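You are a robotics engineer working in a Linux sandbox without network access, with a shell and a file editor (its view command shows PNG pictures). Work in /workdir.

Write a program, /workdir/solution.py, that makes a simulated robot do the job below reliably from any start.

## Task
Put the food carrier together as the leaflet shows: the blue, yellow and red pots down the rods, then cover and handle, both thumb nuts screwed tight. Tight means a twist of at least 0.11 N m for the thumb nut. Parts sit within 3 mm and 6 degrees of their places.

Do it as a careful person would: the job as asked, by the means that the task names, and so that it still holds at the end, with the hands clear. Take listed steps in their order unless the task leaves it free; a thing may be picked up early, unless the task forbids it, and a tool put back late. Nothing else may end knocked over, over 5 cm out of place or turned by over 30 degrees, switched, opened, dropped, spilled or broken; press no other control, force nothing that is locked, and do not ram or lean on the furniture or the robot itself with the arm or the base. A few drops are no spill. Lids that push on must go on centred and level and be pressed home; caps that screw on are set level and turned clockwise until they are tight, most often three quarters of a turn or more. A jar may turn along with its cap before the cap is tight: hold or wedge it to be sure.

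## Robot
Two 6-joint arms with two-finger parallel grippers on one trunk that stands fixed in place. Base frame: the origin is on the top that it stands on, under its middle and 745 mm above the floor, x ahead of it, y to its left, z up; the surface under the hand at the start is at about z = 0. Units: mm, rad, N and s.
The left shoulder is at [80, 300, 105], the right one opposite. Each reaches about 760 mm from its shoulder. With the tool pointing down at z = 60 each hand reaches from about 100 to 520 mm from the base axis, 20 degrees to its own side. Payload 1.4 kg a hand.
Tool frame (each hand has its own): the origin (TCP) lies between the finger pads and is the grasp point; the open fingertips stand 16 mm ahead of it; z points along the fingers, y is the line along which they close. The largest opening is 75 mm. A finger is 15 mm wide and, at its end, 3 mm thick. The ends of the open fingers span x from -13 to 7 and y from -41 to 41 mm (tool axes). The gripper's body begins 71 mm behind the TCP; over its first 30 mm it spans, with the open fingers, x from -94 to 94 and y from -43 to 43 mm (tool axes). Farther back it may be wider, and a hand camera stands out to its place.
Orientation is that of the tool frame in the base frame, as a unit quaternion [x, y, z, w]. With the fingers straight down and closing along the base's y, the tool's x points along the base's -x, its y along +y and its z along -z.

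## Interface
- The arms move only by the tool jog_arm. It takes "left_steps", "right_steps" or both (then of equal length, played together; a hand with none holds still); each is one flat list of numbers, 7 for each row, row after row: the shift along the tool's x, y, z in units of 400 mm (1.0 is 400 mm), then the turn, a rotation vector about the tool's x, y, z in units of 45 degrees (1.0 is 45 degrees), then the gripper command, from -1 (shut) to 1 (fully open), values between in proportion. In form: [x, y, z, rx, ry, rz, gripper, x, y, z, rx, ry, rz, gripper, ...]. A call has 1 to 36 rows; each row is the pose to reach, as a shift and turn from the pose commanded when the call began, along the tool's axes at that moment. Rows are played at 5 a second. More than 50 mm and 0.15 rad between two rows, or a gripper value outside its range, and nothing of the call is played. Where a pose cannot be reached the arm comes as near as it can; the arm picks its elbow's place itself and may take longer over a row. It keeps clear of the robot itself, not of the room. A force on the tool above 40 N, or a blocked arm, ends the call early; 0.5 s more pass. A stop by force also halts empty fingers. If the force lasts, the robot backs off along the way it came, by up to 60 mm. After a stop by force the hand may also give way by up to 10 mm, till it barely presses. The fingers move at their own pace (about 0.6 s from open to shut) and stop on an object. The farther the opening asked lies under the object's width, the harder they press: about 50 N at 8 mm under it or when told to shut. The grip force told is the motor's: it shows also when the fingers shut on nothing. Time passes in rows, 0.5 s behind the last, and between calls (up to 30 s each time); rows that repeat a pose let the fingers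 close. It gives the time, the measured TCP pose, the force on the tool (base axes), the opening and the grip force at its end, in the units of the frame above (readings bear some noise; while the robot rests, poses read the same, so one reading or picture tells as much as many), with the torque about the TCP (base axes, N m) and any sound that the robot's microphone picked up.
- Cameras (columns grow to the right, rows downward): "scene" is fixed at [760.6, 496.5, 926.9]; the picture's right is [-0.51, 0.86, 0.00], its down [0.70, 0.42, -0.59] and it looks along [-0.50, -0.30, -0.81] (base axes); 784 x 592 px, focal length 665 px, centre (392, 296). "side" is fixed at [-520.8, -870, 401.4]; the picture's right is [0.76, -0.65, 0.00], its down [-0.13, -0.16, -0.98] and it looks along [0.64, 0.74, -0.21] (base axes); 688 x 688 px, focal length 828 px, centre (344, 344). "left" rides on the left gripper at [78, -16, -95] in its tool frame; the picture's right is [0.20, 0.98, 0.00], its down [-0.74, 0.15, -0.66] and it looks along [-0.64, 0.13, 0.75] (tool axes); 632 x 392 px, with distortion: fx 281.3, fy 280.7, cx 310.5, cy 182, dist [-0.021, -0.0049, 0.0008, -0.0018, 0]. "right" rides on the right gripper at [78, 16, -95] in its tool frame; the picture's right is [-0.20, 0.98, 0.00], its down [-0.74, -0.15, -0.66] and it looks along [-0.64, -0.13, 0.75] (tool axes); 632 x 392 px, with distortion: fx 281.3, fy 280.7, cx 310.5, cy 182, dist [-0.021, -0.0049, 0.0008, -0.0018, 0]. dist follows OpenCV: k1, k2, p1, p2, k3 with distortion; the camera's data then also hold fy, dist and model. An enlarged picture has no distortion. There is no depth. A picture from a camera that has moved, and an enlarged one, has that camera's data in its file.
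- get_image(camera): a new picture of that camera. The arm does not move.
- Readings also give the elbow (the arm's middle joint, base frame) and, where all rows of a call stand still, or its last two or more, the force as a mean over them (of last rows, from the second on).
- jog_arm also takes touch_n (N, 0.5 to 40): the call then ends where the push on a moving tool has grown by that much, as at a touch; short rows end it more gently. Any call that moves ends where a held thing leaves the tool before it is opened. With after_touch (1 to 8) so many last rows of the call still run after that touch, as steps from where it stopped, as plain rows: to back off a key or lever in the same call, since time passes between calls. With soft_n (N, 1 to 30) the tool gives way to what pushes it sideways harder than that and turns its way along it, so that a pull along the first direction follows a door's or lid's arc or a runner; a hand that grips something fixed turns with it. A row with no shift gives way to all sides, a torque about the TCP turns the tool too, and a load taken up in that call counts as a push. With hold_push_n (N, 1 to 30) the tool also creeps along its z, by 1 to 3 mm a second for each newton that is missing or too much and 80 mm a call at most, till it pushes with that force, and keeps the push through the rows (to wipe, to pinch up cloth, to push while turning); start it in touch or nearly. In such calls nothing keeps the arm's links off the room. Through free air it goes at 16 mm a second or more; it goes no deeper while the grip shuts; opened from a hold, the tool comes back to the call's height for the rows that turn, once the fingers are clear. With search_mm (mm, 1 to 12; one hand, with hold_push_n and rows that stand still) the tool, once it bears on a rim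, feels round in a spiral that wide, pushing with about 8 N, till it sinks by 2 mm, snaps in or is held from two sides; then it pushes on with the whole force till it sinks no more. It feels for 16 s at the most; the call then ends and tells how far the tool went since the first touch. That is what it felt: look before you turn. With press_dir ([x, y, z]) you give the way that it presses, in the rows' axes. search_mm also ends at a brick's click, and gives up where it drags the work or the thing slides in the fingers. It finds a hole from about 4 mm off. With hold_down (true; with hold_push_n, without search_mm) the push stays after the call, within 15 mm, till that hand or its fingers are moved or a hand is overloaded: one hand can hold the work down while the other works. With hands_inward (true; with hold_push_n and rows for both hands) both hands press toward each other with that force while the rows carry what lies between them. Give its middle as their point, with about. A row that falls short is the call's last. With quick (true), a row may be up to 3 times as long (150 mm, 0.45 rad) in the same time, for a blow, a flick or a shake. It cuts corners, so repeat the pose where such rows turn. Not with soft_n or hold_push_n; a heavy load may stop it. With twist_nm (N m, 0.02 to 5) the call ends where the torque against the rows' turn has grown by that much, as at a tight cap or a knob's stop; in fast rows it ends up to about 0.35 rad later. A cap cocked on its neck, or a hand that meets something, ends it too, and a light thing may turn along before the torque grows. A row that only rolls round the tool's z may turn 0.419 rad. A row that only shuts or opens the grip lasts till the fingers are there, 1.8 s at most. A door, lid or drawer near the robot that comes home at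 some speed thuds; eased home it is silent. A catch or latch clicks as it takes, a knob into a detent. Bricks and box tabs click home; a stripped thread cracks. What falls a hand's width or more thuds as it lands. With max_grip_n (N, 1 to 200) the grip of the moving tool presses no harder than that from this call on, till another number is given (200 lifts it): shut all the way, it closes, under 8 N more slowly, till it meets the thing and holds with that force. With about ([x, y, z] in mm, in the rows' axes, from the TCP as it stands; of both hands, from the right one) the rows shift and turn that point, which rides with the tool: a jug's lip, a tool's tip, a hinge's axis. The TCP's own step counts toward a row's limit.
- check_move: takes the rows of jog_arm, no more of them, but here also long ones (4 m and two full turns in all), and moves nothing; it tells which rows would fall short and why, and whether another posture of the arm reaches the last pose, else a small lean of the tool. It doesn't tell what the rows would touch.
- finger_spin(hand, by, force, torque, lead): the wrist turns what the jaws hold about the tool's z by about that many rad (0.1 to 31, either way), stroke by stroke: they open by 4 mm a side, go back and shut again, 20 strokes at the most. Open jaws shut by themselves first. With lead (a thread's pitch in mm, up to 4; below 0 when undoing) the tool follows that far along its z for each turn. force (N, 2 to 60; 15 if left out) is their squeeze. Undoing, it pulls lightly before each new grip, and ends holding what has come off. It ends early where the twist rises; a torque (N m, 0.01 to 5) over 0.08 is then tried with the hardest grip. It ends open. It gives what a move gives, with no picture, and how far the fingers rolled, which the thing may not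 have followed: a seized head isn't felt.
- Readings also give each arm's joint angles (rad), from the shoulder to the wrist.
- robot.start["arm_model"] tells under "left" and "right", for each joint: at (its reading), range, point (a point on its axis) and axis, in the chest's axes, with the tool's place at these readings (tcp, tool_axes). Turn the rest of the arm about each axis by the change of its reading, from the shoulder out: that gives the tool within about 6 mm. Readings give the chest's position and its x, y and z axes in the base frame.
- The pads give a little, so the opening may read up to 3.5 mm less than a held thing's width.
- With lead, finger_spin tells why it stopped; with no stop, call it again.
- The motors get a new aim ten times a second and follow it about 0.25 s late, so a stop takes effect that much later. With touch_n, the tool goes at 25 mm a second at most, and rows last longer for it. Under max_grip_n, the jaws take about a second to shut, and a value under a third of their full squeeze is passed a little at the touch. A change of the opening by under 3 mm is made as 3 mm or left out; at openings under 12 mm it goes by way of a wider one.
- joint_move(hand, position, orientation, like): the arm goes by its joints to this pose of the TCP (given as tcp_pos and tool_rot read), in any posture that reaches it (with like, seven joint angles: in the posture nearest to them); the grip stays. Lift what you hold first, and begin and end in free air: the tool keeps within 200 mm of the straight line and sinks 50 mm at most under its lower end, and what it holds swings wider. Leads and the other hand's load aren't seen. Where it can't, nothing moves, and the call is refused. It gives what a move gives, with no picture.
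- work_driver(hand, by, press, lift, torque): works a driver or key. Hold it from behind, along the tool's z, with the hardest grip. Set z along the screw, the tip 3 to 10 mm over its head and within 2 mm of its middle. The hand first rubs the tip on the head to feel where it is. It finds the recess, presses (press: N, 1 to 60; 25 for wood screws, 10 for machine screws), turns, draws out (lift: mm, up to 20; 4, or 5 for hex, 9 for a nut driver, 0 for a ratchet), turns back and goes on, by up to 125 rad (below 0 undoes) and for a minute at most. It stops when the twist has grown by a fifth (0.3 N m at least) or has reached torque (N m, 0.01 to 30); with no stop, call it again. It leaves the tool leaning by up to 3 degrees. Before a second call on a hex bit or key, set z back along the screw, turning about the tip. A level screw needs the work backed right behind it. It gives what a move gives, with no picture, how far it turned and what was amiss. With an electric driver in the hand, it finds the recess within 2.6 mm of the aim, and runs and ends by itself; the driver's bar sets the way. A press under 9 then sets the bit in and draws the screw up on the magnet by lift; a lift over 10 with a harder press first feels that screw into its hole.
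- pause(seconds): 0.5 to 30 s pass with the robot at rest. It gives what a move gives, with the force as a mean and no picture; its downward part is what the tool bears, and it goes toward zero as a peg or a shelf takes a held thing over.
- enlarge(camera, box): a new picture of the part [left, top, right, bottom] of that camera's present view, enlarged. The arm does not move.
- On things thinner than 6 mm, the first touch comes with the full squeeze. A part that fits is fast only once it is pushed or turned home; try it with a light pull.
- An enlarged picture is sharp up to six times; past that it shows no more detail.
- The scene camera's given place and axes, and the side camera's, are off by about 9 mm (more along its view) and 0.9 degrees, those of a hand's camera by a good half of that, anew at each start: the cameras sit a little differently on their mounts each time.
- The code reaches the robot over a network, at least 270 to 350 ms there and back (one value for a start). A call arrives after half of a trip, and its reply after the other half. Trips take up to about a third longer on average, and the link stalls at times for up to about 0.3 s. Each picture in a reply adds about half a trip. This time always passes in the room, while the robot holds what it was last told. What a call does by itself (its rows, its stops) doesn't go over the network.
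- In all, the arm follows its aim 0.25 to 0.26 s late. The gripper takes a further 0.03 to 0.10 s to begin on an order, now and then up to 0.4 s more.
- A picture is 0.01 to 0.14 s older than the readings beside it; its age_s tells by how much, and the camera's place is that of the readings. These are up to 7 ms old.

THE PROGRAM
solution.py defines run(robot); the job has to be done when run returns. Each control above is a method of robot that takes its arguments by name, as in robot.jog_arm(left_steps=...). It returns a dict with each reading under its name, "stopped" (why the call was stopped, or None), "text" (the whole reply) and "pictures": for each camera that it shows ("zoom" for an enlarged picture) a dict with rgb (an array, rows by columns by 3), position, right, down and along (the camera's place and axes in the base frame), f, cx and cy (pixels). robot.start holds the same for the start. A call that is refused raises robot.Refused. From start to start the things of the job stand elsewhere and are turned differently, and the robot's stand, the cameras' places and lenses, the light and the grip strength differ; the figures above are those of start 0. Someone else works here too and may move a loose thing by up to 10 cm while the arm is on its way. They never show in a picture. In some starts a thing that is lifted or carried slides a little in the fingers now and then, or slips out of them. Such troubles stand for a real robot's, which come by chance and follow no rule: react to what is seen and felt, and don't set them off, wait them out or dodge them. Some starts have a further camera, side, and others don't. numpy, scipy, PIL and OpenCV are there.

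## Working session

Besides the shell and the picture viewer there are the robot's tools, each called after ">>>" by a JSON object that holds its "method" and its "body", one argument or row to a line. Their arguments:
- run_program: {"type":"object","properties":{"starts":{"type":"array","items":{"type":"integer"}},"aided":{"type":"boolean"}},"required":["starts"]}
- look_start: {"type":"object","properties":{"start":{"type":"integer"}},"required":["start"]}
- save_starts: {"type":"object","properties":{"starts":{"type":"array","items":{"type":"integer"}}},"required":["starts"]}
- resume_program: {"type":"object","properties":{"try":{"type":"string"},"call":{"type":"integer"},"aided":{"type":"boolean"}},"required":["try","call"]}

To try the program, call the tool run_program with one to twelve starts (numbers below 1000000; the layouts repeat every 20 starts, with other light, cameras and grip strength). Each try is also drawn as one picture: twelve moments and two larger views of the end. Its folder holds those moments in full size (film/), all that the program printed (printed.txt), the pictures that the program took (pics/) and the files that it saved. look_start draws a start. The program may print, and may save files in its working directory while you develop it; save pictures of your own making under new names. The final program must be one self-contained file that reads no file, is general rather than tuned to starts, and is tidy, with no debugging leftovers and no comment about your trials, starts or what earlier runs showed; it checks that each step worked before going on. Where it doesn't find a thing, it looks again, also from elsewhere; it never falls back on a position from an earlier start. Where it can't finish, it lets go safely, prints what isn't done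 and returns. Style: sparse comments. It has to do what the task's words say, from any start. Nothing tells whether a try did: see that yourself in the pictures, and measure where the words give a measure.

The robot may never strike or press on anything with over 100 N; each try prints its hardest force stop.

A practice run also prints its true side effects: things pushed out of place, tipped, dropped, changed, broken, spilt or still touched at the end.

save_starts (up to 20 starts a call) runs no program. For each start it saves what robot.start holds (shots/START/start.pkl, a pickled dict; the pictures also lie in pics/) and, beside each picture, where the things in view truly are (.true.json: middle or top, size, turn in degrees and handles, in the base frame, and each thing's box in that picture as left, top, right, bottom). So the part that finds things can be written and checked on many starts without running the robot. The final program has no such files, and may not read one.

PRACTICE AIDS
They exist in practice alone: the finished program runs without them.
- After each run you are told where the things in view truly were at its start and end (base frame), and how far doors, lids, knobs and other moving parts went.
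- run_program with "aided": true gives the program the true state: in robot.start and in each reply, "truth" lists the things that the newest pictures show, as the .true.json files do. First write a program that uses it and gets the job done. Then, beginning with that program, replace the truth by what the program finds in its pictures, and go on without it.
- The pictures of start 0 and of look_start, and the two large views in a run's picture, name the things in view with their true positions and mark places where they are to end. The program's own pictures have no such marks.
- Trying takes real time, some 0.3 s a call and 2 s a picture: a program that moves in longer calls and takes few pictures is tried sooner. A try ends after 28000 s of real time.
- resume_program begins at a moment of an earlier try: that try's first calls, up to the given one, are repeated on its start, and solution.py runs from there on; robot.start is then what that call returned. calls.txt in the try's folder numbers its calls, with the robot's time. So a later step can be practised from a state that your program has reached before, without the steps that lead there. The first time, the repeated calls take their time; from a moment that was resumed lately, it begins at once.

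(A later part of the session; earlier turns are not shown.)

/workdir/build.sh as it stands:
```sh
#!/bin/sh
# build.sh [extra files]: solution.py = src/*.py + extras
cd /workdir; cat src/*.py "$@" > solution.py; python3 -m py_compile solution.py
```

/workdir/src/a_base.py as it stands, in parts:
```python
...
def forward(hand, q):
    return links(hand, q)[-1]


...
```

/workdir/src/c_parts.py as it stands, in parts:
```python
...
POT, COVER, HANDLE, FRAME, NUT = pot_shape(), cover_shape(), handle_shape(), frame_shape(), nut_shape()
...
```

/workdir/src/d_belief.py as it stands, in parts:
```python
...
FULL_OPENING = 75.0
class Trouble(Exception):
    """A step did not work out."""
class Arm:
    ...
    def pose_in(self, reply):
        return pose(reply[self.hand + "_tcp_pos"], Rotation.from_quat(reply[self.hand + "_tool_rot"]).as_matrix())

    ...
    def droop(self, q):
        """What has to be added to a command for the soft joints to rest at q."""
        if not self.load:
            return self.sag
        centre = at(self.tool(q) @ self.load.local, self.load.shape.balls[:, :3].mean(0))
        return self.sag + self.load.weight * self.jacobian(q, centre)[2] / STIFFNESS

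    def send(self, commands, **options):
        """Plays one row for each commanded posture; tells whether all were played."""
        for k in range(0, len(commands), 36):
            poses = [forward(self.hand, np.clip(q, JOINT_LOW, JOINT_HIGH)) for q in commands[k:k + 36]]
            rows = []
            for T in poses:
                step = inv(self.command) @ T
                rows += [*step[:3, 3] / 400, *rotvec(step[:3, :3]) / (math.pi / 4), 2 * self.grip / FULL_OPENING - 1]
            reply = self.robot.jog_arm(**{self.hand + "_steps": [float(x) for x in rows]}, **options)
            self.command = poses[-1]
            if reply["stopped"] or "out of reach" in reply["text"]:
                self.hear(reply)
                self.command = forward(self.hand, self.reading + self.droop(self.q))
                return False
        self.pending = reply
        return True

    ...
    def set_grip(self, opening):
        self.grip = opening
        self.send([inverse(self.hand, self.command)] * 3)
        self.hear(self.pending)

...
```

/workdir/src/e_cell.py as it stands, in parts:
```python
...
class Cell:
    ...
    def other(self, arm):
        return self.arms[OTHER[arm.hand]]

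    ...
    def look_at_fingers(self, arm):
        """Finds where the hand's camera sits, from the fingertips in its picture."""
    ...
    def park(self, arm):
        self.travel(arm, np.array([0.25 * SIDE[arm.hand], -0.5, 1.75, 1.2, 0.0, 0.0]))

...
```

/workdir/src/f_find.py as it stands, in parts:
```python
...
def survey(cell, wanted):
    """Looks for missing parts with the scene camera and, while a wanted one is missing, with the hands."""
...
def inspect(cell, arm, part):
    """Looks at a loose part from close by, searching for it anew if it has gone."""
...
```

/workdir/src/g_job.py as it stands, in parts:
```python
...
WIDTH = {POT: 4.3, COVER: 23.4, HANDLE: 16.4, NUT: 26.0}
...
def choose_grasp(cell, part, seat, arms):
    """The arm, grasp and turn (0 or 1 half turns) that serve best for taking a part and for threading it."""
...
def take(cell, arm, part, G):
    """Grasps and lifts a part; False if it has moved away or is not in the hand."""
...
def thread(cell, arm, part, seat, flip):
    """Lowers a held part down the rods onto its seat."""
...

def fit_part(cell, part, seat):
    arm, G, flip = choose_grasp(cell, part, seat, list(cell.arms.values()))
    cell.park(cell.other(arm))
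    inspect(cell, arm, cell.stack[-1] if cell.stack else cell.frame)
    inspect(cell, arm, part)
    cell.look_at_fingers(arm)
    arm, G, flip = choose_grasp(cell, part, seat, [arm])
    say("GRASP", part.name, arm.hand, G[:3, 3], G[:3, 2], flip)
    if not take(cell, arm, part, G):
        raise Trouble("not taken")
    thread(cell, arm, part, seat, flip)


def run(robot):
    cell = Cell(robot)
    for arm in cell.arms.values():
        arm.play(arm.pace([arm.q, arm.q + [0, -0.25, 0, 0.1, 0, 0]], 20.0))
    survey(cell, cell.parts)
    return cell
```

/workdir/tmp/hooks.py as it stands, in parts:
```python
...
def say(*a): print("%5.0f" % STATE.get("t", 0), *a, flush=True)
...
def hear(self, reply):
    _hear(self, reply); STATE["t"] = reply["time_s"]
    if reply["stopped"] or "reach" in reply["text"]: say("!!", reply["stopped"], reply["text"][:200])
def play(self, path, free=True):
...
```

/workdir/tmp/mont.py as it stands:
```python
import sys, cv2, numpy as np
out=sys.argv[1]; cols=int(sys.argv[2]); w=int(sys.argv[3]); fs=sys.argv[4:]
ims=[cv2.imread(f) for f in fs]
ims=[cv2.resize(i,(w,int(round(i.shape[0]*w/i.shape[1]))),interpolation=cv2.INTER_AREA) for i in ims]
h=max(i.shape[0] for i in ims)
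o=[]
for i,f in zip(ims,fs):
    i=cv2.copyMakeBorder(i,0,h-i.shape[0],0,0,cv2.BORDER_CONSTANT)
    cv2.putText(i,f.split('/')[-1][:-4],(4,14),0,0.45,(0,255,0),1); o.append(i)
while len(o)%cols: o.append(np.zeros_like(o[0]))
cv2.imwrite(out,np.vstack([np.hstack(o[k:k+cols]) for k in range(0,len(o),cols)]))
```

>>> {"method": "run_program", "body": {
  "starts": [0]
}}

```text
start 0: the program crashed; ended at 310 s after 190 calls; force stops 0; side effects: none; picture: runs/012_start0/film.png
truly, at the start (base frame, mm): carrier frame middle [389.0, 76.0, 76.0], turned 127.0 degrees; blue enamel pot middle [320.0, -133.0, 27.0], turned 0.0 degrees; yellow enamel pot middle [308.0, 550.0, 27.0], turned 0.0 degrees; red enamel pot middle [307.0, 400.0, 27.0], turned 0.0 degrees; enamel cover middle [320.0, -283.0, 20.0], turned 0.0 degrees; carrying handle middle [442.0, 475.0, 32.0], turned -90.0 degrees; thumb nut middle [452.0, -148.0, 13.0], turned -90.0 degrees; thumb nut middle [452.0, -228.0, 13.0], turned -90.0 degrees; cover tray middle [355.0, -208.0, 6.0], turned -90.0 degrees; pot tray middle [342.0, 475.0, 6.0], turned -90.0 degrees; food carrier leaflet middle [605.0, 127.0, 133.0], turned -90.0 degrees; linen tray middle [505.0, -203.0, -157.0], turned -90.0 degrees; brown carton front bottom flap middle [86.0, 237.0, -161.0], turned to 0.0 degrees (shut 90.0, open 0.0)
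truly, at the end (base frame, mm): carrier frame middle [389.0, 76.0, 76.0], turned 127.0 degrees; blue enamel pot middle [390.0, 75.0, 28.0], turned -53.0 degrees; yellow enamel pot middle [389.0, 75.0, 68.0], turned -53.0 degrees; red enamel pot middle [390.0, 75.0, 108.0], turned -53.0 degrees; enamel cover middle [325.0, -269.0, 20.0], turned 4.0 degrees; carrying handle middle [442.0, 475.0, 32.0], turned -90.0 degrees; thumb nut middle [452.0, -148.0, 13.0], turned -90.0 degrees; thumb nut middle [452.0, -228.0, 13.0], turned -90.0 degrees; cover tray middle [355.0, -208.0, 6.0], turned -90.0 degrees; pot tray middle [342.0, 475.0, 6.0], turned -90.0 degrees; linen tray middle [505.0, -203.0, -157.0], turned -90.0 degrees; balcony door left sash middle [289.0, 741.0, 362.0], slid to 0.0 (shut 0.0, open 600.0); food carrier leaflet middle [605.0, 127.0, 133.0], turned -90.0 degrees
truly, parts that move: brown carton front bottom flap turns from 90 (shut) to 0 (open) degrees: 0 at the start, 0 to 0 on the way, 0 at the end; balcony door left sash slides from 0 (shut) to 600 (open) mm: 0 at the start, 0 to 0 on the way, 0 at the end
 d [-1.74  4.77  0.8 ] 0.3 (307.5 -242.3 99.9 yaw 138.5 tilt 168.2)
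  290 GRASP cover right [-1.37  3.77 28.73] [ 0.2  -0.54 -0.82] 0
  297    move right 12 err [-1.37 -1.21 -0.88] dq [-0.2   0.05  0.15  0.18 -0.13 -0.07] sag [ 0.01 -0.05  0.11 -0.18  0.07 -0.08] F [ 0.5  0.  -0.8] 45.9
  297   see cover right #212 q 0.84 s 1.8 sh 1.00 d [ 0.92 -0.24  0.63] 0.2 (316.9 -283.3 5.5 yaw -0.5 tilt 0.1)
  300    move right 8 err [-0.94  0.51 -0.19] dq [ 0.27  0.19 -0.09  0.32  0.1   0.01] sag [-0.12 -0.14  0.15 -0.34  0.02 -0.09] F [0.6 0.2 0. ] 45.9
  300   see cover right #213 q 0.82 s 2.1 sh 0.97 d [ 0.97 -0.06 -0.03] 0.2 (317.2 -283.5 5.4 yaw -0.4 tilt 0.1)
  303    move right 6 err [-0.49 -0.07  0.26] dq [ 0.08 -0.32  0.26 -0.16  0.09 -0.16] sag [-0.16  0.02  0.02 -0.26  0.02 -0.  ] F [1.6 0.8 0. ] 45.9
  303   see cover right #214 q 0.84 s 2.0 sh 0.94 d [ 0.74 -0.77 -0.03] 0.2 (317.3 -283.7 5.3 yaw -0.4 tilt 0.1)
  308    move right 6 err [-0.02  0.01 -3.24] dq [ 0.    0.54  0.28 -0.42 -0.    0.25] sag [-0.16 -0.25 -0.12 -0.05  0.02 -0.  ] F [ 0.7  0.9 -1.1] 22.8
  308   see cover right #215 q 0.82 s 0.4 sh 0.88 d [-0.73 -0.76 -0.67] 0.3 (316.1 -285.1 27.4 yaw -0.5 tilt 0.5)
  310 !! stopped in row 4 (right hand): the held thing left the tool; the commanded pose is now the measured one time_s: 310.1
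left_tcp_pos: [279.9, 356.9, 257.0]
left_tool_rot: [-0.12, 0.934, 0.045, 0.334]
left_wrist_force: [-0.2, -0.3, -0.1]
left_torque: [-0.01, 0.03, 0.01]
left_finger_gap: 16.2
left_grasp_for
Traceback (most recent call last):
  File "solution.py", line 1408, in run
    fit_part(cell, part, seat)
    ~~~~~~~~^^^^^^^^^^^^^^^^^^
  File "solution.py", line 1351, in fit_part
    thread(cell, arm, part, seat, flip)
    ~~~~~~^^^^^^^^^^^^^^^^^^^^^^^^^^^^^
  File "solution.py", line 1301, in thread
    cell.travel(arm, arm.solve(place(level + ABOVE)))
    ~~~~~~~~~~~^^^^^^^^^^^^^^^^^^^^^^^^^^^^^^^^^^^^^^
  File "solution.py", line 1045, in travel
    return arm.play(arm.pace(way, 28.0))
           ~~~~~~~~^^^^^^^^^^^^^^^^^^^^^
  File "solution.py", line 1390, in play
    _play(self, path, free)
    ~~~~~^^^^^^^^^^^^^^^^^^
  File "solution.py", line 816, in play
    raise Trouble(f"the {self.hand} arm was stopped")
<run_path>.Trouble: the right arm was stopped
```

```bash
cd /workdir && grep -E "misfit|engaged|seated|rests|GRASP|miss|!!" runs/012_start0/printed.txt | cut -c1-170; sed -n '/GRASP blue/,/rests/p' runs/012_start0/printed.txt | cut -c1-175 | sed -n 10,70p
```

```text
   30 GRASP blue pot left [-4.   59.   37.93] [ 0.5   0.   -0.87] 1
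   60   miss frame left #16 q 0.67 s 1.9 share 0.04
   60   miss blue pot scene #17 q 0.72 s 1.9 share 0.11
   65   miss frame left #22 q 0.00 s 0.0 share 0.04
   65   miss blue pot scene #23 q 0.72 s 1.4 share 0.11
   65 misfit 12 2.238051970368672 [10.83 10.23]
   69   miss frame left #28 q 0.00 s 0.0 share 0.04
   69   miss blue pot scene #29 q 0.71 s 2.1 share 0.11
   69 misfit 7 1.6832919842169247 [4.38 4.78]
   72   miss frame left #34 q 0.73 s 1.6 share 0.04
   72   miss blue pot scene #35 q 0.71 s 1.4 share 0.11
   72 misfit 4 1.929521311939854 [1.88 2.43]
   75   miss frame left #40 q 0.74 s 0.7 share 0.04
   75   miss blue pot scene #41 q 0.73 s 2.3 share 0.10
   75 misfit 3.5 1.000119516372617 [1.82 2.36]
   78   miss frame left #46 q 0.00 s 0.0 share 0.04
   78   miss blue pot scene #47 q 0.73 s 2.4 share 0.11
   78 misfit 3.5 1.2299456557691761 [3.09 3.06]
   82   miss frame left #52 q 0.74 s 0.5 share 0.05
   82   miss blue pot scene #53 q 0.71 s 2.5 share 0.11
   82 misfit 3.5 1.458668236045544 [2.88 3.07]
   85   miss frame left #58 q 0.68 s 0.5 share 0.04
   85   miss blue pot scene #59 q 0.73 s 2.6 share 0.11
   85 misfit 3.5 0.5486647418550756 [4.53 4.18]
   89   miss frame left #64 q 0.73 s 0.7 share 0.04
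   89   miss blue pot scene #65 q 0.72 s 2.5 share 0.10
   89 engaged? 0.4315714350787276 [-5.2  -5.24]
   98 seated (-1.3 -1.1 9.4 yaw 180.0 tilt 0.6)
  104   miss frame left #70 q 0.77 s 0.8 share 0.23
  104 rests (-1.3 0.0 6.2 yaw -180.0 tilt 0.6) frame (390.3 75.7 0.0 yaw 126.9 tilt 0.8)
  125 GRASP yellow pot left [ -3.38 -59.    38.25] [ 0.42 -0.   -0.91] 1
  154   miss blue pot left #83 q 0.81 s 0.5 share 0.16
  158   miss blue pot left #92 q 0.79 s 1.5 share 0.17
  158 misfit 12 0.8258206359761627 [10.82 11.38]
  162   miss blue pot left #101 q 0.78 s 2.1 share 0.17
  162 misfit 7 2.4303540611701657 [6.06 5.82]
  166   miss blue pot left #110 q 0.78 s 0.6 share 0.18
  166 misfit 4 1.2057418796999642 [3.35 3.4 ]
  170   miss blue pot left #119 q 0.78 s 0.5 share 0.18
  170 misfit 3.5 0.9795100373668825 [3.22 2.95]
  173   miss blue pot left #128 q 0.77 s 1.5 share 0.17
  173 misfit 3.5 0.47771520785818516 [2.81 3.24]
  178   miss blue pot left #137 q 0.78 s 0.6 share 0.19
  178   miss frame left #138 q 0.64 s 0.9 share 0.05
  178 engaged? 0.9754268748359207 [-3.07 -3.87]
  186 seated (-0.6 -0.6 48.5 yaw -179.9 tilt 0.8)
  192 rests (-1.2 0.8 46.2 yaw -179.9 tilt 0.2) frame (388.1 76.6 0.2 yaw 126.8 tilt 0.2)
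  209 GRASP red pot left [-4.   59.   37.93] [ 0.5   0.   -0.87] 1
  240   miss yellow pot left #159 q 0.73 s 1.0 share 0.07
  240   miss frame left #160 q 0.00 s 0.0 share 0.00
  240   miss red pot scene #161 q 0.76 s 0.7 share 0.20
  244   miss yellow pot left #168 q 0.68 s 0.9 share 0.08
  244   miss frame left #169 q 0.00 s 0.0 share 0.00
  244   miss red pot scene #170 q 0.74 s 0.8 share 0.18
  244 misfit 12 0.9049843816703531 [13.73 12.93]
  248   miss yellow pot left #177 q 0.67 s 0.4 share 0.09
  248   miss frame left #178 q 0.00 s 0.0 share 0.00
  248   miss red pot scene #179 q 0.73 s 1.2 share 0.16
  248 misfit 7 0.5107907881709631 [7.8  7.87]
  251   miss yellow pot left #186 q 0.67 s 1.3 share 0.10
  251   miss frame left #187 q 0.00 s 0.0 share 0.00
  251   miss red pot scene #188 q 0.73 s 2.1 share 0.15
  251   miss yellow pot right #192 q 0.75 s 0.4 share 0.25
  251 misfit 4 0.5951646722482635 [3.4  3.67]
  256   miss yellow pot left #195 q 0.71 s 0.3 share 0.11
  256   miss frame left #196 q 0.00 s 0.0 share 0.00
  256   miss red pot scene #197 q 0.71 s 1.5 share 0.14
  256   miss yellow pot right #201 q 0.74 s 0.5 share 0.22
  256 engaged? 1.0658011259689988 [-9.64 -8.88]
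  263 seated (-0.4 -0.3 91.5 yaw -180.0 tilt 1.0)
  268 rests (-1.4 -0.2 86.2 yaw 179.8 tilt 0.1) frame (388.0 76.5 0.3 yaw 127.1 tilt 0.1)
  290 GRASP cover right [-1.37  3.77 28.73] [ 0.2  -0.54 -0.82] 0
  310 !! stopped in row 4 (right hand): the held thing left the tool; the commanded pose is now the measured one time_s: 310.1
   50   see blue pot left #14 q 0.76 s 0.4 sh 0.64 d [0.5  0.32 0.45] 0.9 (328.7 -135.2 27.6 yaw 0.9 tilt 0.4)
   56    move left 21 err [-1.68 -0.11  3.69] dq [ 0.03 -0.63  0.14  0.02  0.32 -0.11] sag [-0.04  0.28  0.04 -0.11 -0.24  0.09] F [ 2.3 -0.3  0.5] 4.3
   60    move right 16 err [-0.25 -0.95 -0.46] dq [-0.07  0.09 -0.19  0.46  0.05  0.12] sag [ 0.04 -0.15  0.11 -0.33 -0.14  0.09] F [1.1 0.9 1.7] 74.9
   60   see blue pot left #15 q 0.79 s 2.0 sh 0.64 d [ 0.07 -0.36  0.16] 0.2 (395.6 76.0 157.1 yaw -52.4 tilt 0.8)
   60   miss frame left #16 q 0.67 s 1.9 share 0.04
   60   miss blue pot scene #17 q 0.72 s 1.9 share 0.11
   60   see frame scene #18 q 0.82 s 2.2 sh 0.50 d [-0.31 -0.53 -1.17] 0.5 (395.4 74.9 -0.1 yaw 127.5 tilt 0.1)
   60   see blue pot right #19 q 0.75 s 2.6 sh 0.82 d [-6.57 16.48 13.2 ] 3.6 (392.1 77.4 157.0 yaw -52.5 tilt 0.8)
   60   see frame right #20 q 0.79 s 2.7 sh 0.71 d [ 2.05 -1.68  0.42] 1.0 (391.6 76.6 -0.1 yaw 127.2 tilt 0.1)
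   65    move left 7 err [ 1.49  0.41 -1.32] dq [ 0.25  0.07  0.27 -0.48  0.29 -0.01] sag [-0.16  0.24 -0.1   0.13 -0.38  0.09] F [ 2.9 -1.  -0.2] 4.3
   65   see blue pot left #21 q 0.78 s 1.0 sh 0.63 d [ 0.09 -0.16  0.04] 0.1 (393.7 76.8 136.5 yaw -52.7 tilt 0.4)
   65   miss frame left #22 q 0.00 s 0.0 share 0.04
   65   miss blue pot scene #23 q 0.72 s 1.4 share 0.11
   65   see frame scene #24 q 0.81 s 0.9 sh 0.48 d [-0.91 -1.09 -2.29] 0.1 (391.7 76.6 -0.1 yaw 127.1 tilt 0.1)
   65   see blue pot right #25 q 0.76 s 1.0 sh 0.95 d [-0.12 -0.04 -0.47] 0.2 (393.0 76.3 136.1 yaw -52.7 tilt 0.4)
   65   see frame right #26 q 0.79 s 1.4 sh 0.69 d [-0.16 -0.36  0.32] 0.3 (391.1 76.2 -0.1 yaw 127.1 tilt 0.1)
   65 misfit 12 2.238051970368672 [10.83 10.23]
   69    move left 4 err [ 1.04  0.8  -2.2 ] dq [ 0.13  0.33 -0.02 -0.03 -0.04  0.12] sag [-0.23  0.07 -0.09  0.14 -0.36  0.09] F [-2.3  0.4 -3.7] 4.3
   69   see blue pot left #27 q 0.78 s 0.7 sh 0.63 d [ 0.05 -0.05  0.06] 0.1 (392.6 77.1 130.5 yaw -52.9 tilt 0.1)
   69   miss frame left #28 q 0.00 s 0.0 share 0.04
   69   miss blue pot scene #29 q 0.71 s 2.1 share 0.11
   69   see frame scene #30 q 0.80 s 0.8 sh 0.45 d [-0.83 -1.01 -2.11] 0.1 (391.1 76.2 -0.1 yaw 127.1 tilt 0.1)
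   69   see blue pot right #31 q 0.77 s 1.5 sh 0.95 d [-0.39 -0.59 -0.02] 0.1 (392.3 76.7 130.3 yaw -52.9 tilt 0.1)
   69   see frame right #32 q 0.78 s 1.0 sh 0.69 d [-0.79 -0.67  0.83] 0.1 (390.9 76.1 -0.1 yaw 127.1 tilt 0.1)
   69 misfit 7 1.6832919842169247 [4.38 4.78]
   72    move left 2 err [-0.23 -1.88 -2.09] dq [-0.27  0.4  -0.15  0.05 -0.11 -0.21] sag [-0.09 -0.13 -0.02  0.12 -0.36  0.2 ] F [ 3.2 -0.4 -0.2] 4.3
   72   see blue pot left #33 q 0.78 s 0.6 sh 0.63 d [ 0.05 -0.05  0.04] 0.0 (391.0 74.3 127.8 yaw -53.0 tilt 0.2)
   72   miss frame left #34 q 0.73 s 1.6 share 0.04
   72   miss blue pot scene #35 q 0.71 s 1.4 share 0.11
   72   see frame scene #36 q 0.81 s 0.7 sh 0.47 d [-0.74 -0.89 -1.87] 0.1 (390.9 76.1 -0.1 yaw 127.1 tilt 0.1)
   72   see blue pot right #37 q 0.78 s 1.3 sh 0.95 d [-0.13  0.18 -0.2 ] 0.1 (390.9 74.4 127.6 yaw -53.0 tilt 0.2)
   72   see frame right #38 q 0.80 s 1.6 sh 0.65 d [ 0.04 -0.15 -0.14] 0.3 (390.8 76.1 -0.1 yaw 127.1 tilt 0.1)
   72 misfit 4 1.929521311939854 [1.88 2.43]
   75    move left 2 err [ 0.29 -1.17 -1.52] dq [-0.15  0.4  -0.27  0.14 -0.03  0.11] sag [-0.02 -0.33  0.12  0.12 -0.36  0.14] F [ 0.1 -0.5 -1.4] 4.3
   75   see blue pot left #39 q 0.78 s 0.6 sh 0.63 d [ 0.04 -0.05  0.03] 0.1 (391.4 76.2 127.6 yaw -53.2 tilt 0.1)
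   75   miss frame left #40 q 0.74 s 0.7 share 0.04
   75   miss blue pot scene #41 q 0.73 s 2.3 share 0.10
   75   see frame scene #42 q 0.80 s 0.7 sh 0.45 d [-0.75 -0.89 -1.9 ] 0.1 (390.9 76.1 -0.1 yaw 127.1 tilt 0.1)
   75   see blue pot right #43 q 0.77 s 1.8 sh 0.95 d [ 0.2  -0.17 -0.23] 0.1 (391.4 76.0 127.5 yaw -53.2 tilt 0.1)
   75   see frame right #44 q 0.79 s 2.4 sh 0.67 d [ 0.32  0.03 -0.51] 0.4 (390.6 75.8 -0.1 yaw 127.1 tilt 0.1)
   75 misfit 3.5 1.000119516372617 [1.82 2.36]
   78    move left 2 err [ 0.43  0.01 -0.24] dq [ 0.01  0.17 -0.2   0.11 -0.06 -0.04] sag [-0.02 -0.42  0.22  0.06 -0.36  0.16] F [ 3.8 -2.3 -0.6] 4.3
   78   see blue pot left #45 q 0.78 s 0.6 sh 0.63 d [ 0.05 -0.06  0.01] 0.1 (391.8 75.7 128.8 yaw -52.9 tilt 0.1)
   78   miss frame left #46 q 0.00 s 0.0 share 0.04
   78   miss blue pot scene #47 q 0.73 s 2.4 share 0.11
   78   see frame scene #48 q 0.80 s 0.7 sh 0.45 d [-0.68 -0.81 -1.73] 0.1 (390.7 75.9 -0.1 yaw 127.1 tilt 0.1)
   78   see blue pot right #49 q 0.78 s 2.1 sh 0.95 d [-0.21 -0.21 -0.34] 0.1 (391.6 75.6 128.6 yaw -52.9 tilt 0.1)
   78   see frame right #50 q 0.79 s 2.0 sh 0.69 d [-0.36 -0.41  0.09] 0.1 (390.3 75.7 -0.1 yaw 127.1 tilt 0.1)
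   78 misfit 3.5 1.2299456557691761 [3.09 3.06]
   82    move left 2 err [-1.34  0.92 -0.46] dq [ 0.01 -0.22  0.33  0.08 -0.04  0.16] sag [-0.02 -0.31  0.05  0.06 -0.36  0.16] F [ 0.2 -1.  -2. ] 4.3
   82   see blue pot left #51 q 0.78 s 0.5 sh 0.63 d [ 0.03 -0.04  0.02] 0.1 (389.2 76.8 128.5 yaw -53.1 tilt 0.0)
   82   miss frame left #52 q 0.74 s 0.5 share 0.05
   82   miss blue pot scene #53 q 0.71 s 2.5 share 0.11
   82   see frame scene #54 q 0.81 s 0.5 sh 0.46 d [-0.58 -0.69 -1.47] 0.1 (390.4 75.7 -0.1 yaw 127.1 tilt 0.1)
   82   see blue pot right #55 q 0.77 s 0.9 sh 0.95 d [-0.18 -0.2   0.28] 0.1 (389.3 76.9 128.6 yaw -53.1 tilt 0.0)
   82   see frame right #56 q 0.79 s 1.2 sh 0.68 d [-0.51 -0.55  0.52] 0.1 (390.4 75.7 -0.1 yaw 127.0 tilt 0.1)
   82 misfit 3.5 1.458668236045544 [2.88 3.07]
   85    move left 2 err [-0.75  0.35  0.73] dq [ 0.02 -0.25  0.19 -0.03 -0.   -0.18] sag [-0.02 -0.18 -0.04  0.06 -0.36  0.25] F [ 0.6  0.5 -1.7] 4.3
   85   see blue pot left #57 q 0.79 s 0.4 sh 0.63 d [ 0.02 -0.01  0.03] 0.0 (390.0 76.1 130.0 yaw -52.8 tilt 0.2)
   85   miss frame left #58 q 0.68 s 0.5 share 0.04
   85   miss blue pot scene #59 q 0.73 s 2.6 share 0.11
```

```bash
cd /workdir && rm -f tmp/a.png; r=runs/012_start0; python3 tmp/mont.py tmp/a.png 2 632 $r/o037.jpg $r/o038.jpg $r/o192.jpg $r/o215.jpg; sed -n '/GRASP red/,/rests/p' runs/012_start0/printed.txt | cut -c1-175 | grep -E "move|seated|misfit|engaged"
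```

```text
  218    move left 24 err [ 0.35 -0.84  1.13] dq [-0.15 -0.18 -0.09  0.12 -0.03 -0.39] sag [ 0.03  0.08 -0.   -0.05 -0.02 -0.04] F [-0.4 -0.5 -0.7] 26.4
  221    move left 7 err [-1.12  1.47 -0.61] dq [ 0.47  0.18 -0.04  0.06  0.18  0.13] sag [-0.21 -0.01  0.01 -0.08 -0.11 -0.1 ] F [-2.8 -3.5 -0.7] 26.4
  224    move left 6 err [-0.17  0.17  0.14] dq [-0.01  0.21 -0.31  0.38 -0.1  -0.04] sag [-0.2  -0.11  0.17 -0.27 -0.06 -0.08] F [-0.5  0.1  1.3] 26.4
  229    move left 6 err [ 0.78  0.12 -0.76] dq [-0.07 -0.06  0.31 -0.57  0.01  0.03] sag [-0.2  -0.08  0.01  0.02 -0.06 -0.08] F [ 1.3 -0.9 -3.5] 4.3
  235    move left 22 err [-0.71 -1.03  3.67] dq [ 0.01 -0.58  0.16 -0.29  0.45  0.01] sag [-0.21  0.2  -0.07  0.16 -0.28 -0.09] F [-2.8  1.8 -3.8] 4.3
  240    move right 18 err [ 0.26 -0.59  0.39] dq [ 0.03  0.05 -0.19  0.23  0.31  0.1 ] sag [-0.01  0.02 -0.03  0.04 -0.19 -0.05] F [-1.7 -1.8 -2.1] 74.9
  244    move left 5 err [-0.15 -0.75  2.26] dq [-0.09 -0.26 -0.06 -0.11 -0.01 -0.21] sag [-0.21  0.34 -0.04  0.21 -0.28 -0.09] F [-2.   1.1 -3.4] 4.3
  244 misfit 12 0.9049843816703531 [13.73 12.93]
  248    move left 4 err [-0.3  -0.25  1.63] dq [-0.09  0.09 -0.52  0.48 -0.09  0.05] sag [-0.21  0.34  0.22 -0.03 -0.28 -0.11] F [ 0.  -0.6 -0.7] 4.3
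  248 misfit 7 0.5107907881709631 [7.8  7.87]
  251    move left 4 err [-0.85 -0.43 -0.78] dq [-0.08  0.06  0.04  0.11  0.02 -0.18] sag [-0.17  0.3   0.21 -0.08 -0.29 -0.02] F [1.8 0.1 0.5] 4.3
  251 misfit 4 0.5951646722482635 [3.4  3.67]
  256    move left 8 err [ 0.19 -0.29 -4.61] dq [ 0.02  0.43  0.35 -0.29  0.07 -0.16] sag [-0.17  0.3   0.21 -0.08 -0.29 -0.02] F [-0.5 -0.7 -2.8] 4.3
  256 engaged? 1.0658011259689988 [-9.64 -8.88]
  260    move left 7 err [-0.03 -0.12 -0.08] dq [ 0.    0.24 -0.37  0.37  0.04 -0.04] sag [-0.17  0.3   0.21 -0.08 -0.29 -0.02] F [ 2.6 -0.2  0.2] 4.0
  263    move left 8 err [-0.26  0.14  9.91] dq [ 0.   -0.95 -0.74  0.72 -0.02 -0.04] sag [-0.17  0.3   0.21 -0.08 -0.29 -0.02] F [0.3 0.5 4.5] 4.0
  263 seated (-0.4 -0.3 91.5 yaw -180.0 tilt 1.0)
  268    move left 11 err [-0.8   0.32 -2.36] dq [-0.08 -0.1   0.6  -0.23 -0.19 -0.04] sag [-0.17  0.35 -0.09  0.03 -0.29 -0.02] F [-2.8  1.4 -2.2] 16.2
```

View /workdir/tmp/a.png

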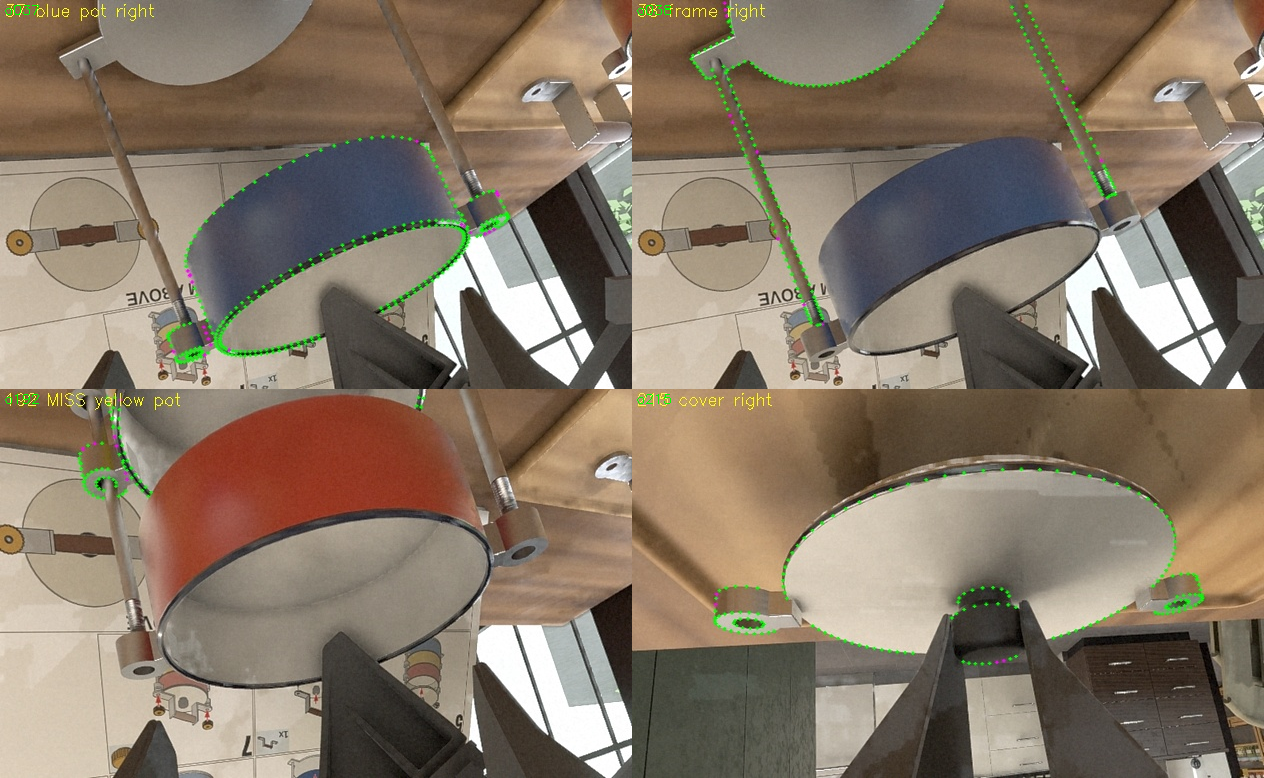

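```bash
cd /workdir
python3 - <<'EOF'
p='src/d_belief.py'; s=open(p).read()
s=s.replace("""                self.command = forward(self.hand, self.reading + self.droop(self.q))
""","""                self.command = self.pose_in(reply)
""")
open(p,'w').write(s)
p='src/g_job.py'; s=open(p).read()
a=s.index("def fit_part"); b=s.index("def run(robot)")
s=s[:a]+'''def holds(arm):
    return arm.load and abs(arm.opening - WIDTH[arm.load.shape]) < 3


def recover(cell):
    for arm in cell.arms.values():
        arm.hear(cell.robot.pause(seconds=1.0))
        if arm.load and not holds(arm):
            arm.load.known, arm.load = False, None
        if not arm.load:
            arm.set_grip(min(arm.opening + 10, FULL_OPENING))


def fetch(cell, part, seat):
    if not part.known:
        survey(cell, [part])
    arm, G, flip = choose_grasp(cell, part, seat, list(cell.arms.values()))
    cell.park(cell.other(arm))
    inspect(cell, arm, cell.stack[-1] if cell.stack else cell.frame)
    inspect(cell, arm, part)
    cell.look_at_fingers(arm)
    arm, G, flip = choose_grasp(cell, part, seat, [arm])
    say("GRASP", part.name, arm.hand, G[:3, 3], G[:3, 2], flip)
    if not take(cell, arm, part, G):
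        raise Trouble("not taken")
    return arm, flip


def fit_part(cell, part, seat):
    for _ in range(4):
        try:
            arm, flip = fetch(cell, part, seat)
            return thread(cell, arm, part, seat, flip)
        except Trouble as trouble:
            print(f"{part.name}: {trouble}")
            recover(cell)
    raise Trouble(f"the {part.name} is not on the rods")


'''+s[b:]
open(p,'w').write(s)
p='tmp/hooks.py'; s=open(p).read()
s=s.replace('say("!!", reply["stopped"], reply["text"][:200])','say("!!", reply["stopped"], "| gap", self.opening, "F", reply[self.hand + "_wrist_force"], "M", reply[self.hand + "_torque"], "|", " / ".join(l for l in reply["text"].split("\\n") if not l.startswith(("left_", "right_", "chest", "time_s"))))')
s+='''
class Counting:
    def __init__(self, robot): self._r = robot; self.start = robot.start; self.Refused = robot.Refused; STATE.setdefault("calls", 0)
    def __getattr__(self, name):
        f = getattr(self._r, name)
        def call(**k):
            STATE["calls"] += 1; r = f(**k); STATE["t"] = r.get("time_s", STATE.get("t", 0)); STATE["reply"] = r
            extra = [l for l in r.get("text", "").split("\\n") if "sound" in l or "heard" in l]
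            if extra: say("SOUND", extra)
            return r
        return call
SHAPES = dict(POT=POT, COVER=COVER, HANDLE=HANDLE, FRAME=FRAME, NUT=NUT)
class Pk(pickle.Pickler):
    def persistent_id(self, o):
        if isinstance(o, Counting): return "robot"
        if isinstance(o, Shape): return next((k for k, v in SHAPES.items() if v is o), None)
        if isinstance(o, type) and o.__name__ in ("Cell", "Arm", "Belief", "Node", "Part", "Lens"): return "class " + o.__name__
def checkpoint(cell, tag):
    for a in cell.arms.values():
        for k in ("reply", "pending"):
            if hasattr(a, k): setattr(a, k, {x: y for x, y in getattr(a, k).items() if x != "pictures"})
    with open(f"cp_{tag}.pkl", "wb") as f: Pk(f).dump((cell, STATE["calls"]))
    say("CHECKPOINT", tag, "call", STATE["calls"])
def restore(robot, path):
    class Up(pickle.Unpickler):
        def persistent_load(self, k): return robot if k == "robot" else globals()[k[6:]] if k.startswith("class ") else SHAPES[k]
    cell, STATE["calls"] = Up(open(path, "rb")).load(); return cell
'''
open(p,'w').write(s)
EOF
cat > tmp/exp.py <<'EOF'
_run = run
def run(robot):
    STATE["verbose"] = True
    cell = _run(Counting(robot))
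    for part, seat in zip([*cell.pots, cell.cover, cell.handle], (6, 46, 86, 126, 140.1)):
        fit_part(cell, part, seat)
        checkpoint(cell, part.name.split()[0])
EOF
./build.sh tmp/hooks.py tmp/exp.py
```

```text
(no output)
```

>>> {"method": "run_program", "body": {
  "starts": [0]
}}

```text
start 0: the program ran to its end; ended at 444 s after 264 calls; force stops 0; side effects: none; picture: runs/013_start0/film.png
truly, at the start (base frame, mm): carrier frame middle [389.0, 76.0, 76.0], turned 127.0 degrees; blue enamel pot middle [320.0, -133.0, 27.0], turned 0.0 degrees; yellow enamel pot middle [308.0, 550.0, 27.0], turned 0.0 degrees; red enamel pot middle [307.0, 400.0, 27.0], turned 0.0 degrees; enamel cover middle [320.0, -283.0, 20.0], turned 0.0 degrees; carrying handle middle [442.0, 475.0, 32.0], turned -90.0 degrees; thumb nut middle [452.0, -148.0, 13.0], turned -90.0 degrees; thumb nut middle [452.0, -228.0, 13.0], turned -90.0 degrees; cover tray middle [355.0, -208.0, 6.0], turned -90.0 degrees; pot tray middle [342.0, 475.0, 6.0], turned -90.0 degrees; food carrier leaflet middle [605.0, 127.0, 133.0], turned -90.0 degrees; linen tray middle [505.0, -203.0, -157.0], turned -90.0 degrees; brown carton front bottom flap middle [86.0, 237.0, -161.0], turned to 0.0 degrees (shut 90.0, open 0.0)
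truly, at the end (base frame, mm): carrier frame middle [389.0, 76.0, 76.0], turned 127.0 degrees; blue enamel pot middle [389.0, 75.0, 28.0], turned -53.0 degrees; yellow enamel pot middle [389.0, 75.0, 68.0], turned -53.0 degrees; red enamel pot middle [390.0, 76.0, 108.0], turned -53.0 degrees; enamel cover middle [389.0, 77.0, 138.0], turned 127.0 degrees; carrying handle middle [389.0, 76.0, 164.0], turned 127.0 degrees; thumb nut middle [452.0, -148.0, 13.0], turned -90.0 degrees; thumb nut middle [452.0, -228.0, 13.0], turned -90.0 degrees; food carrier leaflet middle [605.0, 127.0, 133.0], turned -90.0 degrees; cover tray middle [355.0, -208.0, 6.0], turned -90.0 degrees
truly, parts that move: brown carton front bottom flap turns from 90 (shut) to 0 (open) degrees: 0 at the start, 0 to 0 on the way, 0 at the end; balcony door left sash slides from 0 (shut) to 600 (open) mm: 0 at the start, 0 to 0 on the way, 0 at the end
0.19  0.42 -0.23 -0.1  -0.02] sag [-0.16 -0.64  0.18 -0.53  0.02 -0.15] F [ 0.4 -0.4 -2.9] 16.8
  426   see handle left #319 q 0.70 s 1.3 sh 0.37 d [ 0.08 -0.32  0.08] 0.4 (389.4 74.5 147.6 yaw -53.0 tilt 0.3)
  426   see cover left #320 q 0.82 s 0.9 sh 0.28 d [-0.3  -0.44 -0.12] 0.1 (389.7 75.5 123.9 yaw 126.8 tilt 0.3)
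  426   miss frame left #321 q 0.00 s 0.0 share 0.00
  426   see handle scene #322 q 0.75 s 2.1 sh 0.72 d [1.73 2.54 3.81] 0.4 (389.4 75.0 147.6 yaw -53.1 tilt 0.3)
  426   see cover scene #323 q 0.80 s 0.8 sh 0.60 d [-0.16 -0.34 -0.83] 0.1 (389.8 75.7 123.8 yaw 126.8 tilt 0.2)
  426   see frame scene #324 q 0.77 s 0.7 sh 0.33 d [ 0.09  0.12 -0.24] 0.1 (389.6 75.2 0.2 yaw 126.8 tilt 0.2)
  426   see handle right #325 q 0.76 s 1.3 sh 0.82 d [-0.06 -0.06  0.43] 0.1 (389.5 75.1 147.9 yaw -53.1 tilt 0.4)
  426   see cover right #326 q 0.77 s 1.2 sh 0.91 d [ 0.44  0.19 -0.15] 0.1 (390.0 75.8 123.9 yaw 126.7 tilt 0.2)
  426   see frame right #327 q 0.73 s 1.9 sh 0.26 d [ 0.41  0.27 -0.67] 0.4 (389.7 75.2 0.2 yaw 126.8 tilt 0.2)
  426 engaged? 0.5447957505196329 [-5.03 -5.66]
  430    move left 2 err [-0.19  0.55 -0.24] dq [ 0.01 -0.34  0.54 -0.41 -0.09  0.03] sag [-0.16 -0.64  0.18 -0.53  0.02 -0.15] F [-1.8  1.1 -3.8] 16.8
  432    move left 8 err [-0.48  0.32 -0.34] dq [-0.03 -0.18  0.3  -0.15 -0.09 -0.02] sag [-0.16 -0.64  0.18 -0.53  0.02 -0.15] F [-2.7  2.4 -3. ] 16.8
  432 seated (0.4 0.2 137.7 yaw -180.0 tilt 0.1)
  437    move left 8 err [ 0.27 -0.63  5.93] dq [-0.03 -0.47 -0.48 -0.13  0.05 -0.01] sag [-0.16 -0.4   0.42 -0.46  0.02 -0.15] F [-3.8  1.3 -2.4] 28.1
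  437   see handle left #328 q 0.73 s 0.2 sh 0.59 d [-0.29 -0.5  -0.  ] 0.5 (388.6 74.6 138.0 yaw -53.3 tilt 0.4)
  437   miss frame left #329 q 0.00 s 0.0 share 0.00
  437   see handle scene #330 q 0.76 s 1.8 sh 0.94 d [2.51 2.14 3.77] 0.3 (389.1 74.5 137.5 yaw -53.3 tilt 0.2)
  437   see frame scene #331 q 0.72 s 0.3 sh 0.57 d [0.18 0.51 0.36] 0.1 (389.8 75.4 0.2 yaw 126.9 tilt 0.2)
  437   see handle right #332 q 0.76 s 0.9 sh 0.92 d [ 0.19  0.13 -0.12] 0.2 (389.2 74.5 137.5 yaw -53.3 tilt 0.2)
  437   see frame right #333 q 0.76 s 0.7 sh 0.34 d [-0.29 -0.4   0.44] 0.1 (389.8 75.3 0.2 yaw 126.9 tilt 0.2)
  437 rests (-0.3 0.5 137.3 yaw 179.8 tilt 0.4) frame (389.8 75.3 0.2 yaw 126.9 tilt 0.2)
  444    move right 18 err [-0.09  1.33  1.35] dq [ 0.31 -0.31 -0.02 -0.1   0.03  0.26] sag [-0.39  0.13 -0.07  0.09 -0.38 -0.23] F [-0.5  1.7  0.6] 35.6
  444 CHECKPOINT handle call 264
```

```bash
cd /workdir && grep -E "misfit|engaged|seated|rests|GRASP|!!|SOUND|CHECK|: " runs/013_start0/printed.txt | cut -c1-260 | tail -32; rm -f tmp/a.png; r=runs/013_start0; ls $r/*.pkl $r/film; python3 tmp/mont.py tmp/a.png 2 632 $r/o330.jpg $r/o332.jpg
```

```text
  167 misfit 3.5 0.8751998050817793 [4.2  4.03]
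  170 misfit 3.5 1.0841855650362637 [5.04 4.32]
  174 misfit 3.5 0.5779631105047612 [4.39 4.06]
  178 engaged? 0.3934176336060398 [-3.71 -4.41]
  186 seated (-0.9 -0.2 47.9 yaw -180.0 tilt 0.7)
  192 rests (-1.3 0.9 46.2 yaw -179.8 tilt 0.2) frame (389.1 76.5 -0.0 yaw 126.5 tilt 0.1)
  198 CHECKPOINT yellow call 124
  210 GRASP red pot left [-4.   59.   37.93] [ 0.5   0.   -0.87] 1
  243 misfit 12 1.4139999400954506 [10.55 10.07]
  247 misfit 7 1.4375865733104627 [8.71 8.35]
  250 misfit 4 1.1678833827395418 [4.54 4.46]
  254 misfit 3.5 1.3029673614701551 [2.09 2.19]
  257 misfit 3.5 0.20414955102851548 [1.34 1.92]
  262 engaged? 0.8258239692623252 [-4.97 -4.51]
  269 seated (-0.6 -0.2 86.4 yaw -179.9 tilt 0.1)
  273 rests (-0.9 -0.5 86.2 yaw 179.8 tilt 0.0) frame (388.6 76.4 0.2 yaw 127.0 tilt 0.0)
  280 CHECKPOINT red call 177
  296 GRASP cover right [-1.37  3.77 28.73] [ 0.2  -0.54 -0.82] 0
  334 misfit 12 1.0721228621145285 [3.26 4.09]
  338 misfit 7 0.5077766775181586 [3.63 3.93]
  344 engaged? 0.6041910173906219 [-5.12 -4.91]
  351 seated (0.1 -0.5 124.6 yaw 0.0 tilt 0.2)
  356 rests (0.2 -1.1 123.7 yaw -0.1 tilt 0.2) frame (389.5 75.0 0.4 yaw 126.9 tilt 0.1)
  362 CHECKPOINT cover call 219
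  377 GRASP handle left [-1.5  0.  47.8] [ 0.5   0.   -0.87] 1
  414 misfit 12 0.5805149937638994 [ 9.28 10.15]
  418 misfit 7 0.8703923401543141 [2.7  3.86]
  422 misfit 4 0.32654692038222 [2.05 2.71]
  426 engaged? 0.5447957505196329 [-5.03 -5.66]
  432 seated (0.4 0.2 137.7 yaw -180.0 tilt 0.1)
  437 rests (-0.3 0.5 137.3 yaw 179.8 tilt 0.4) frame (389.8 75.3 0.2 yaw 126.9 tilt 0.2)
  444 CHECKPOINT handle call 264
runs/013_start0/cp_blue.pkl
runs/013_start0/cp_cover.pkl
runs/013_start0/cp_handle.pkl
runs/013_start0/cp_red.pkl
runs/013_start0/cp_yellow.pkl

runs/013_start0/film:
00_0s.png
01_24s.png
02_44s.png
03_69s.png
04_98s.png
05_126s.png
06_153s.png
07_192s.png
08_247s.png
09_312s.png
10_367s.png
11_444s.png
```

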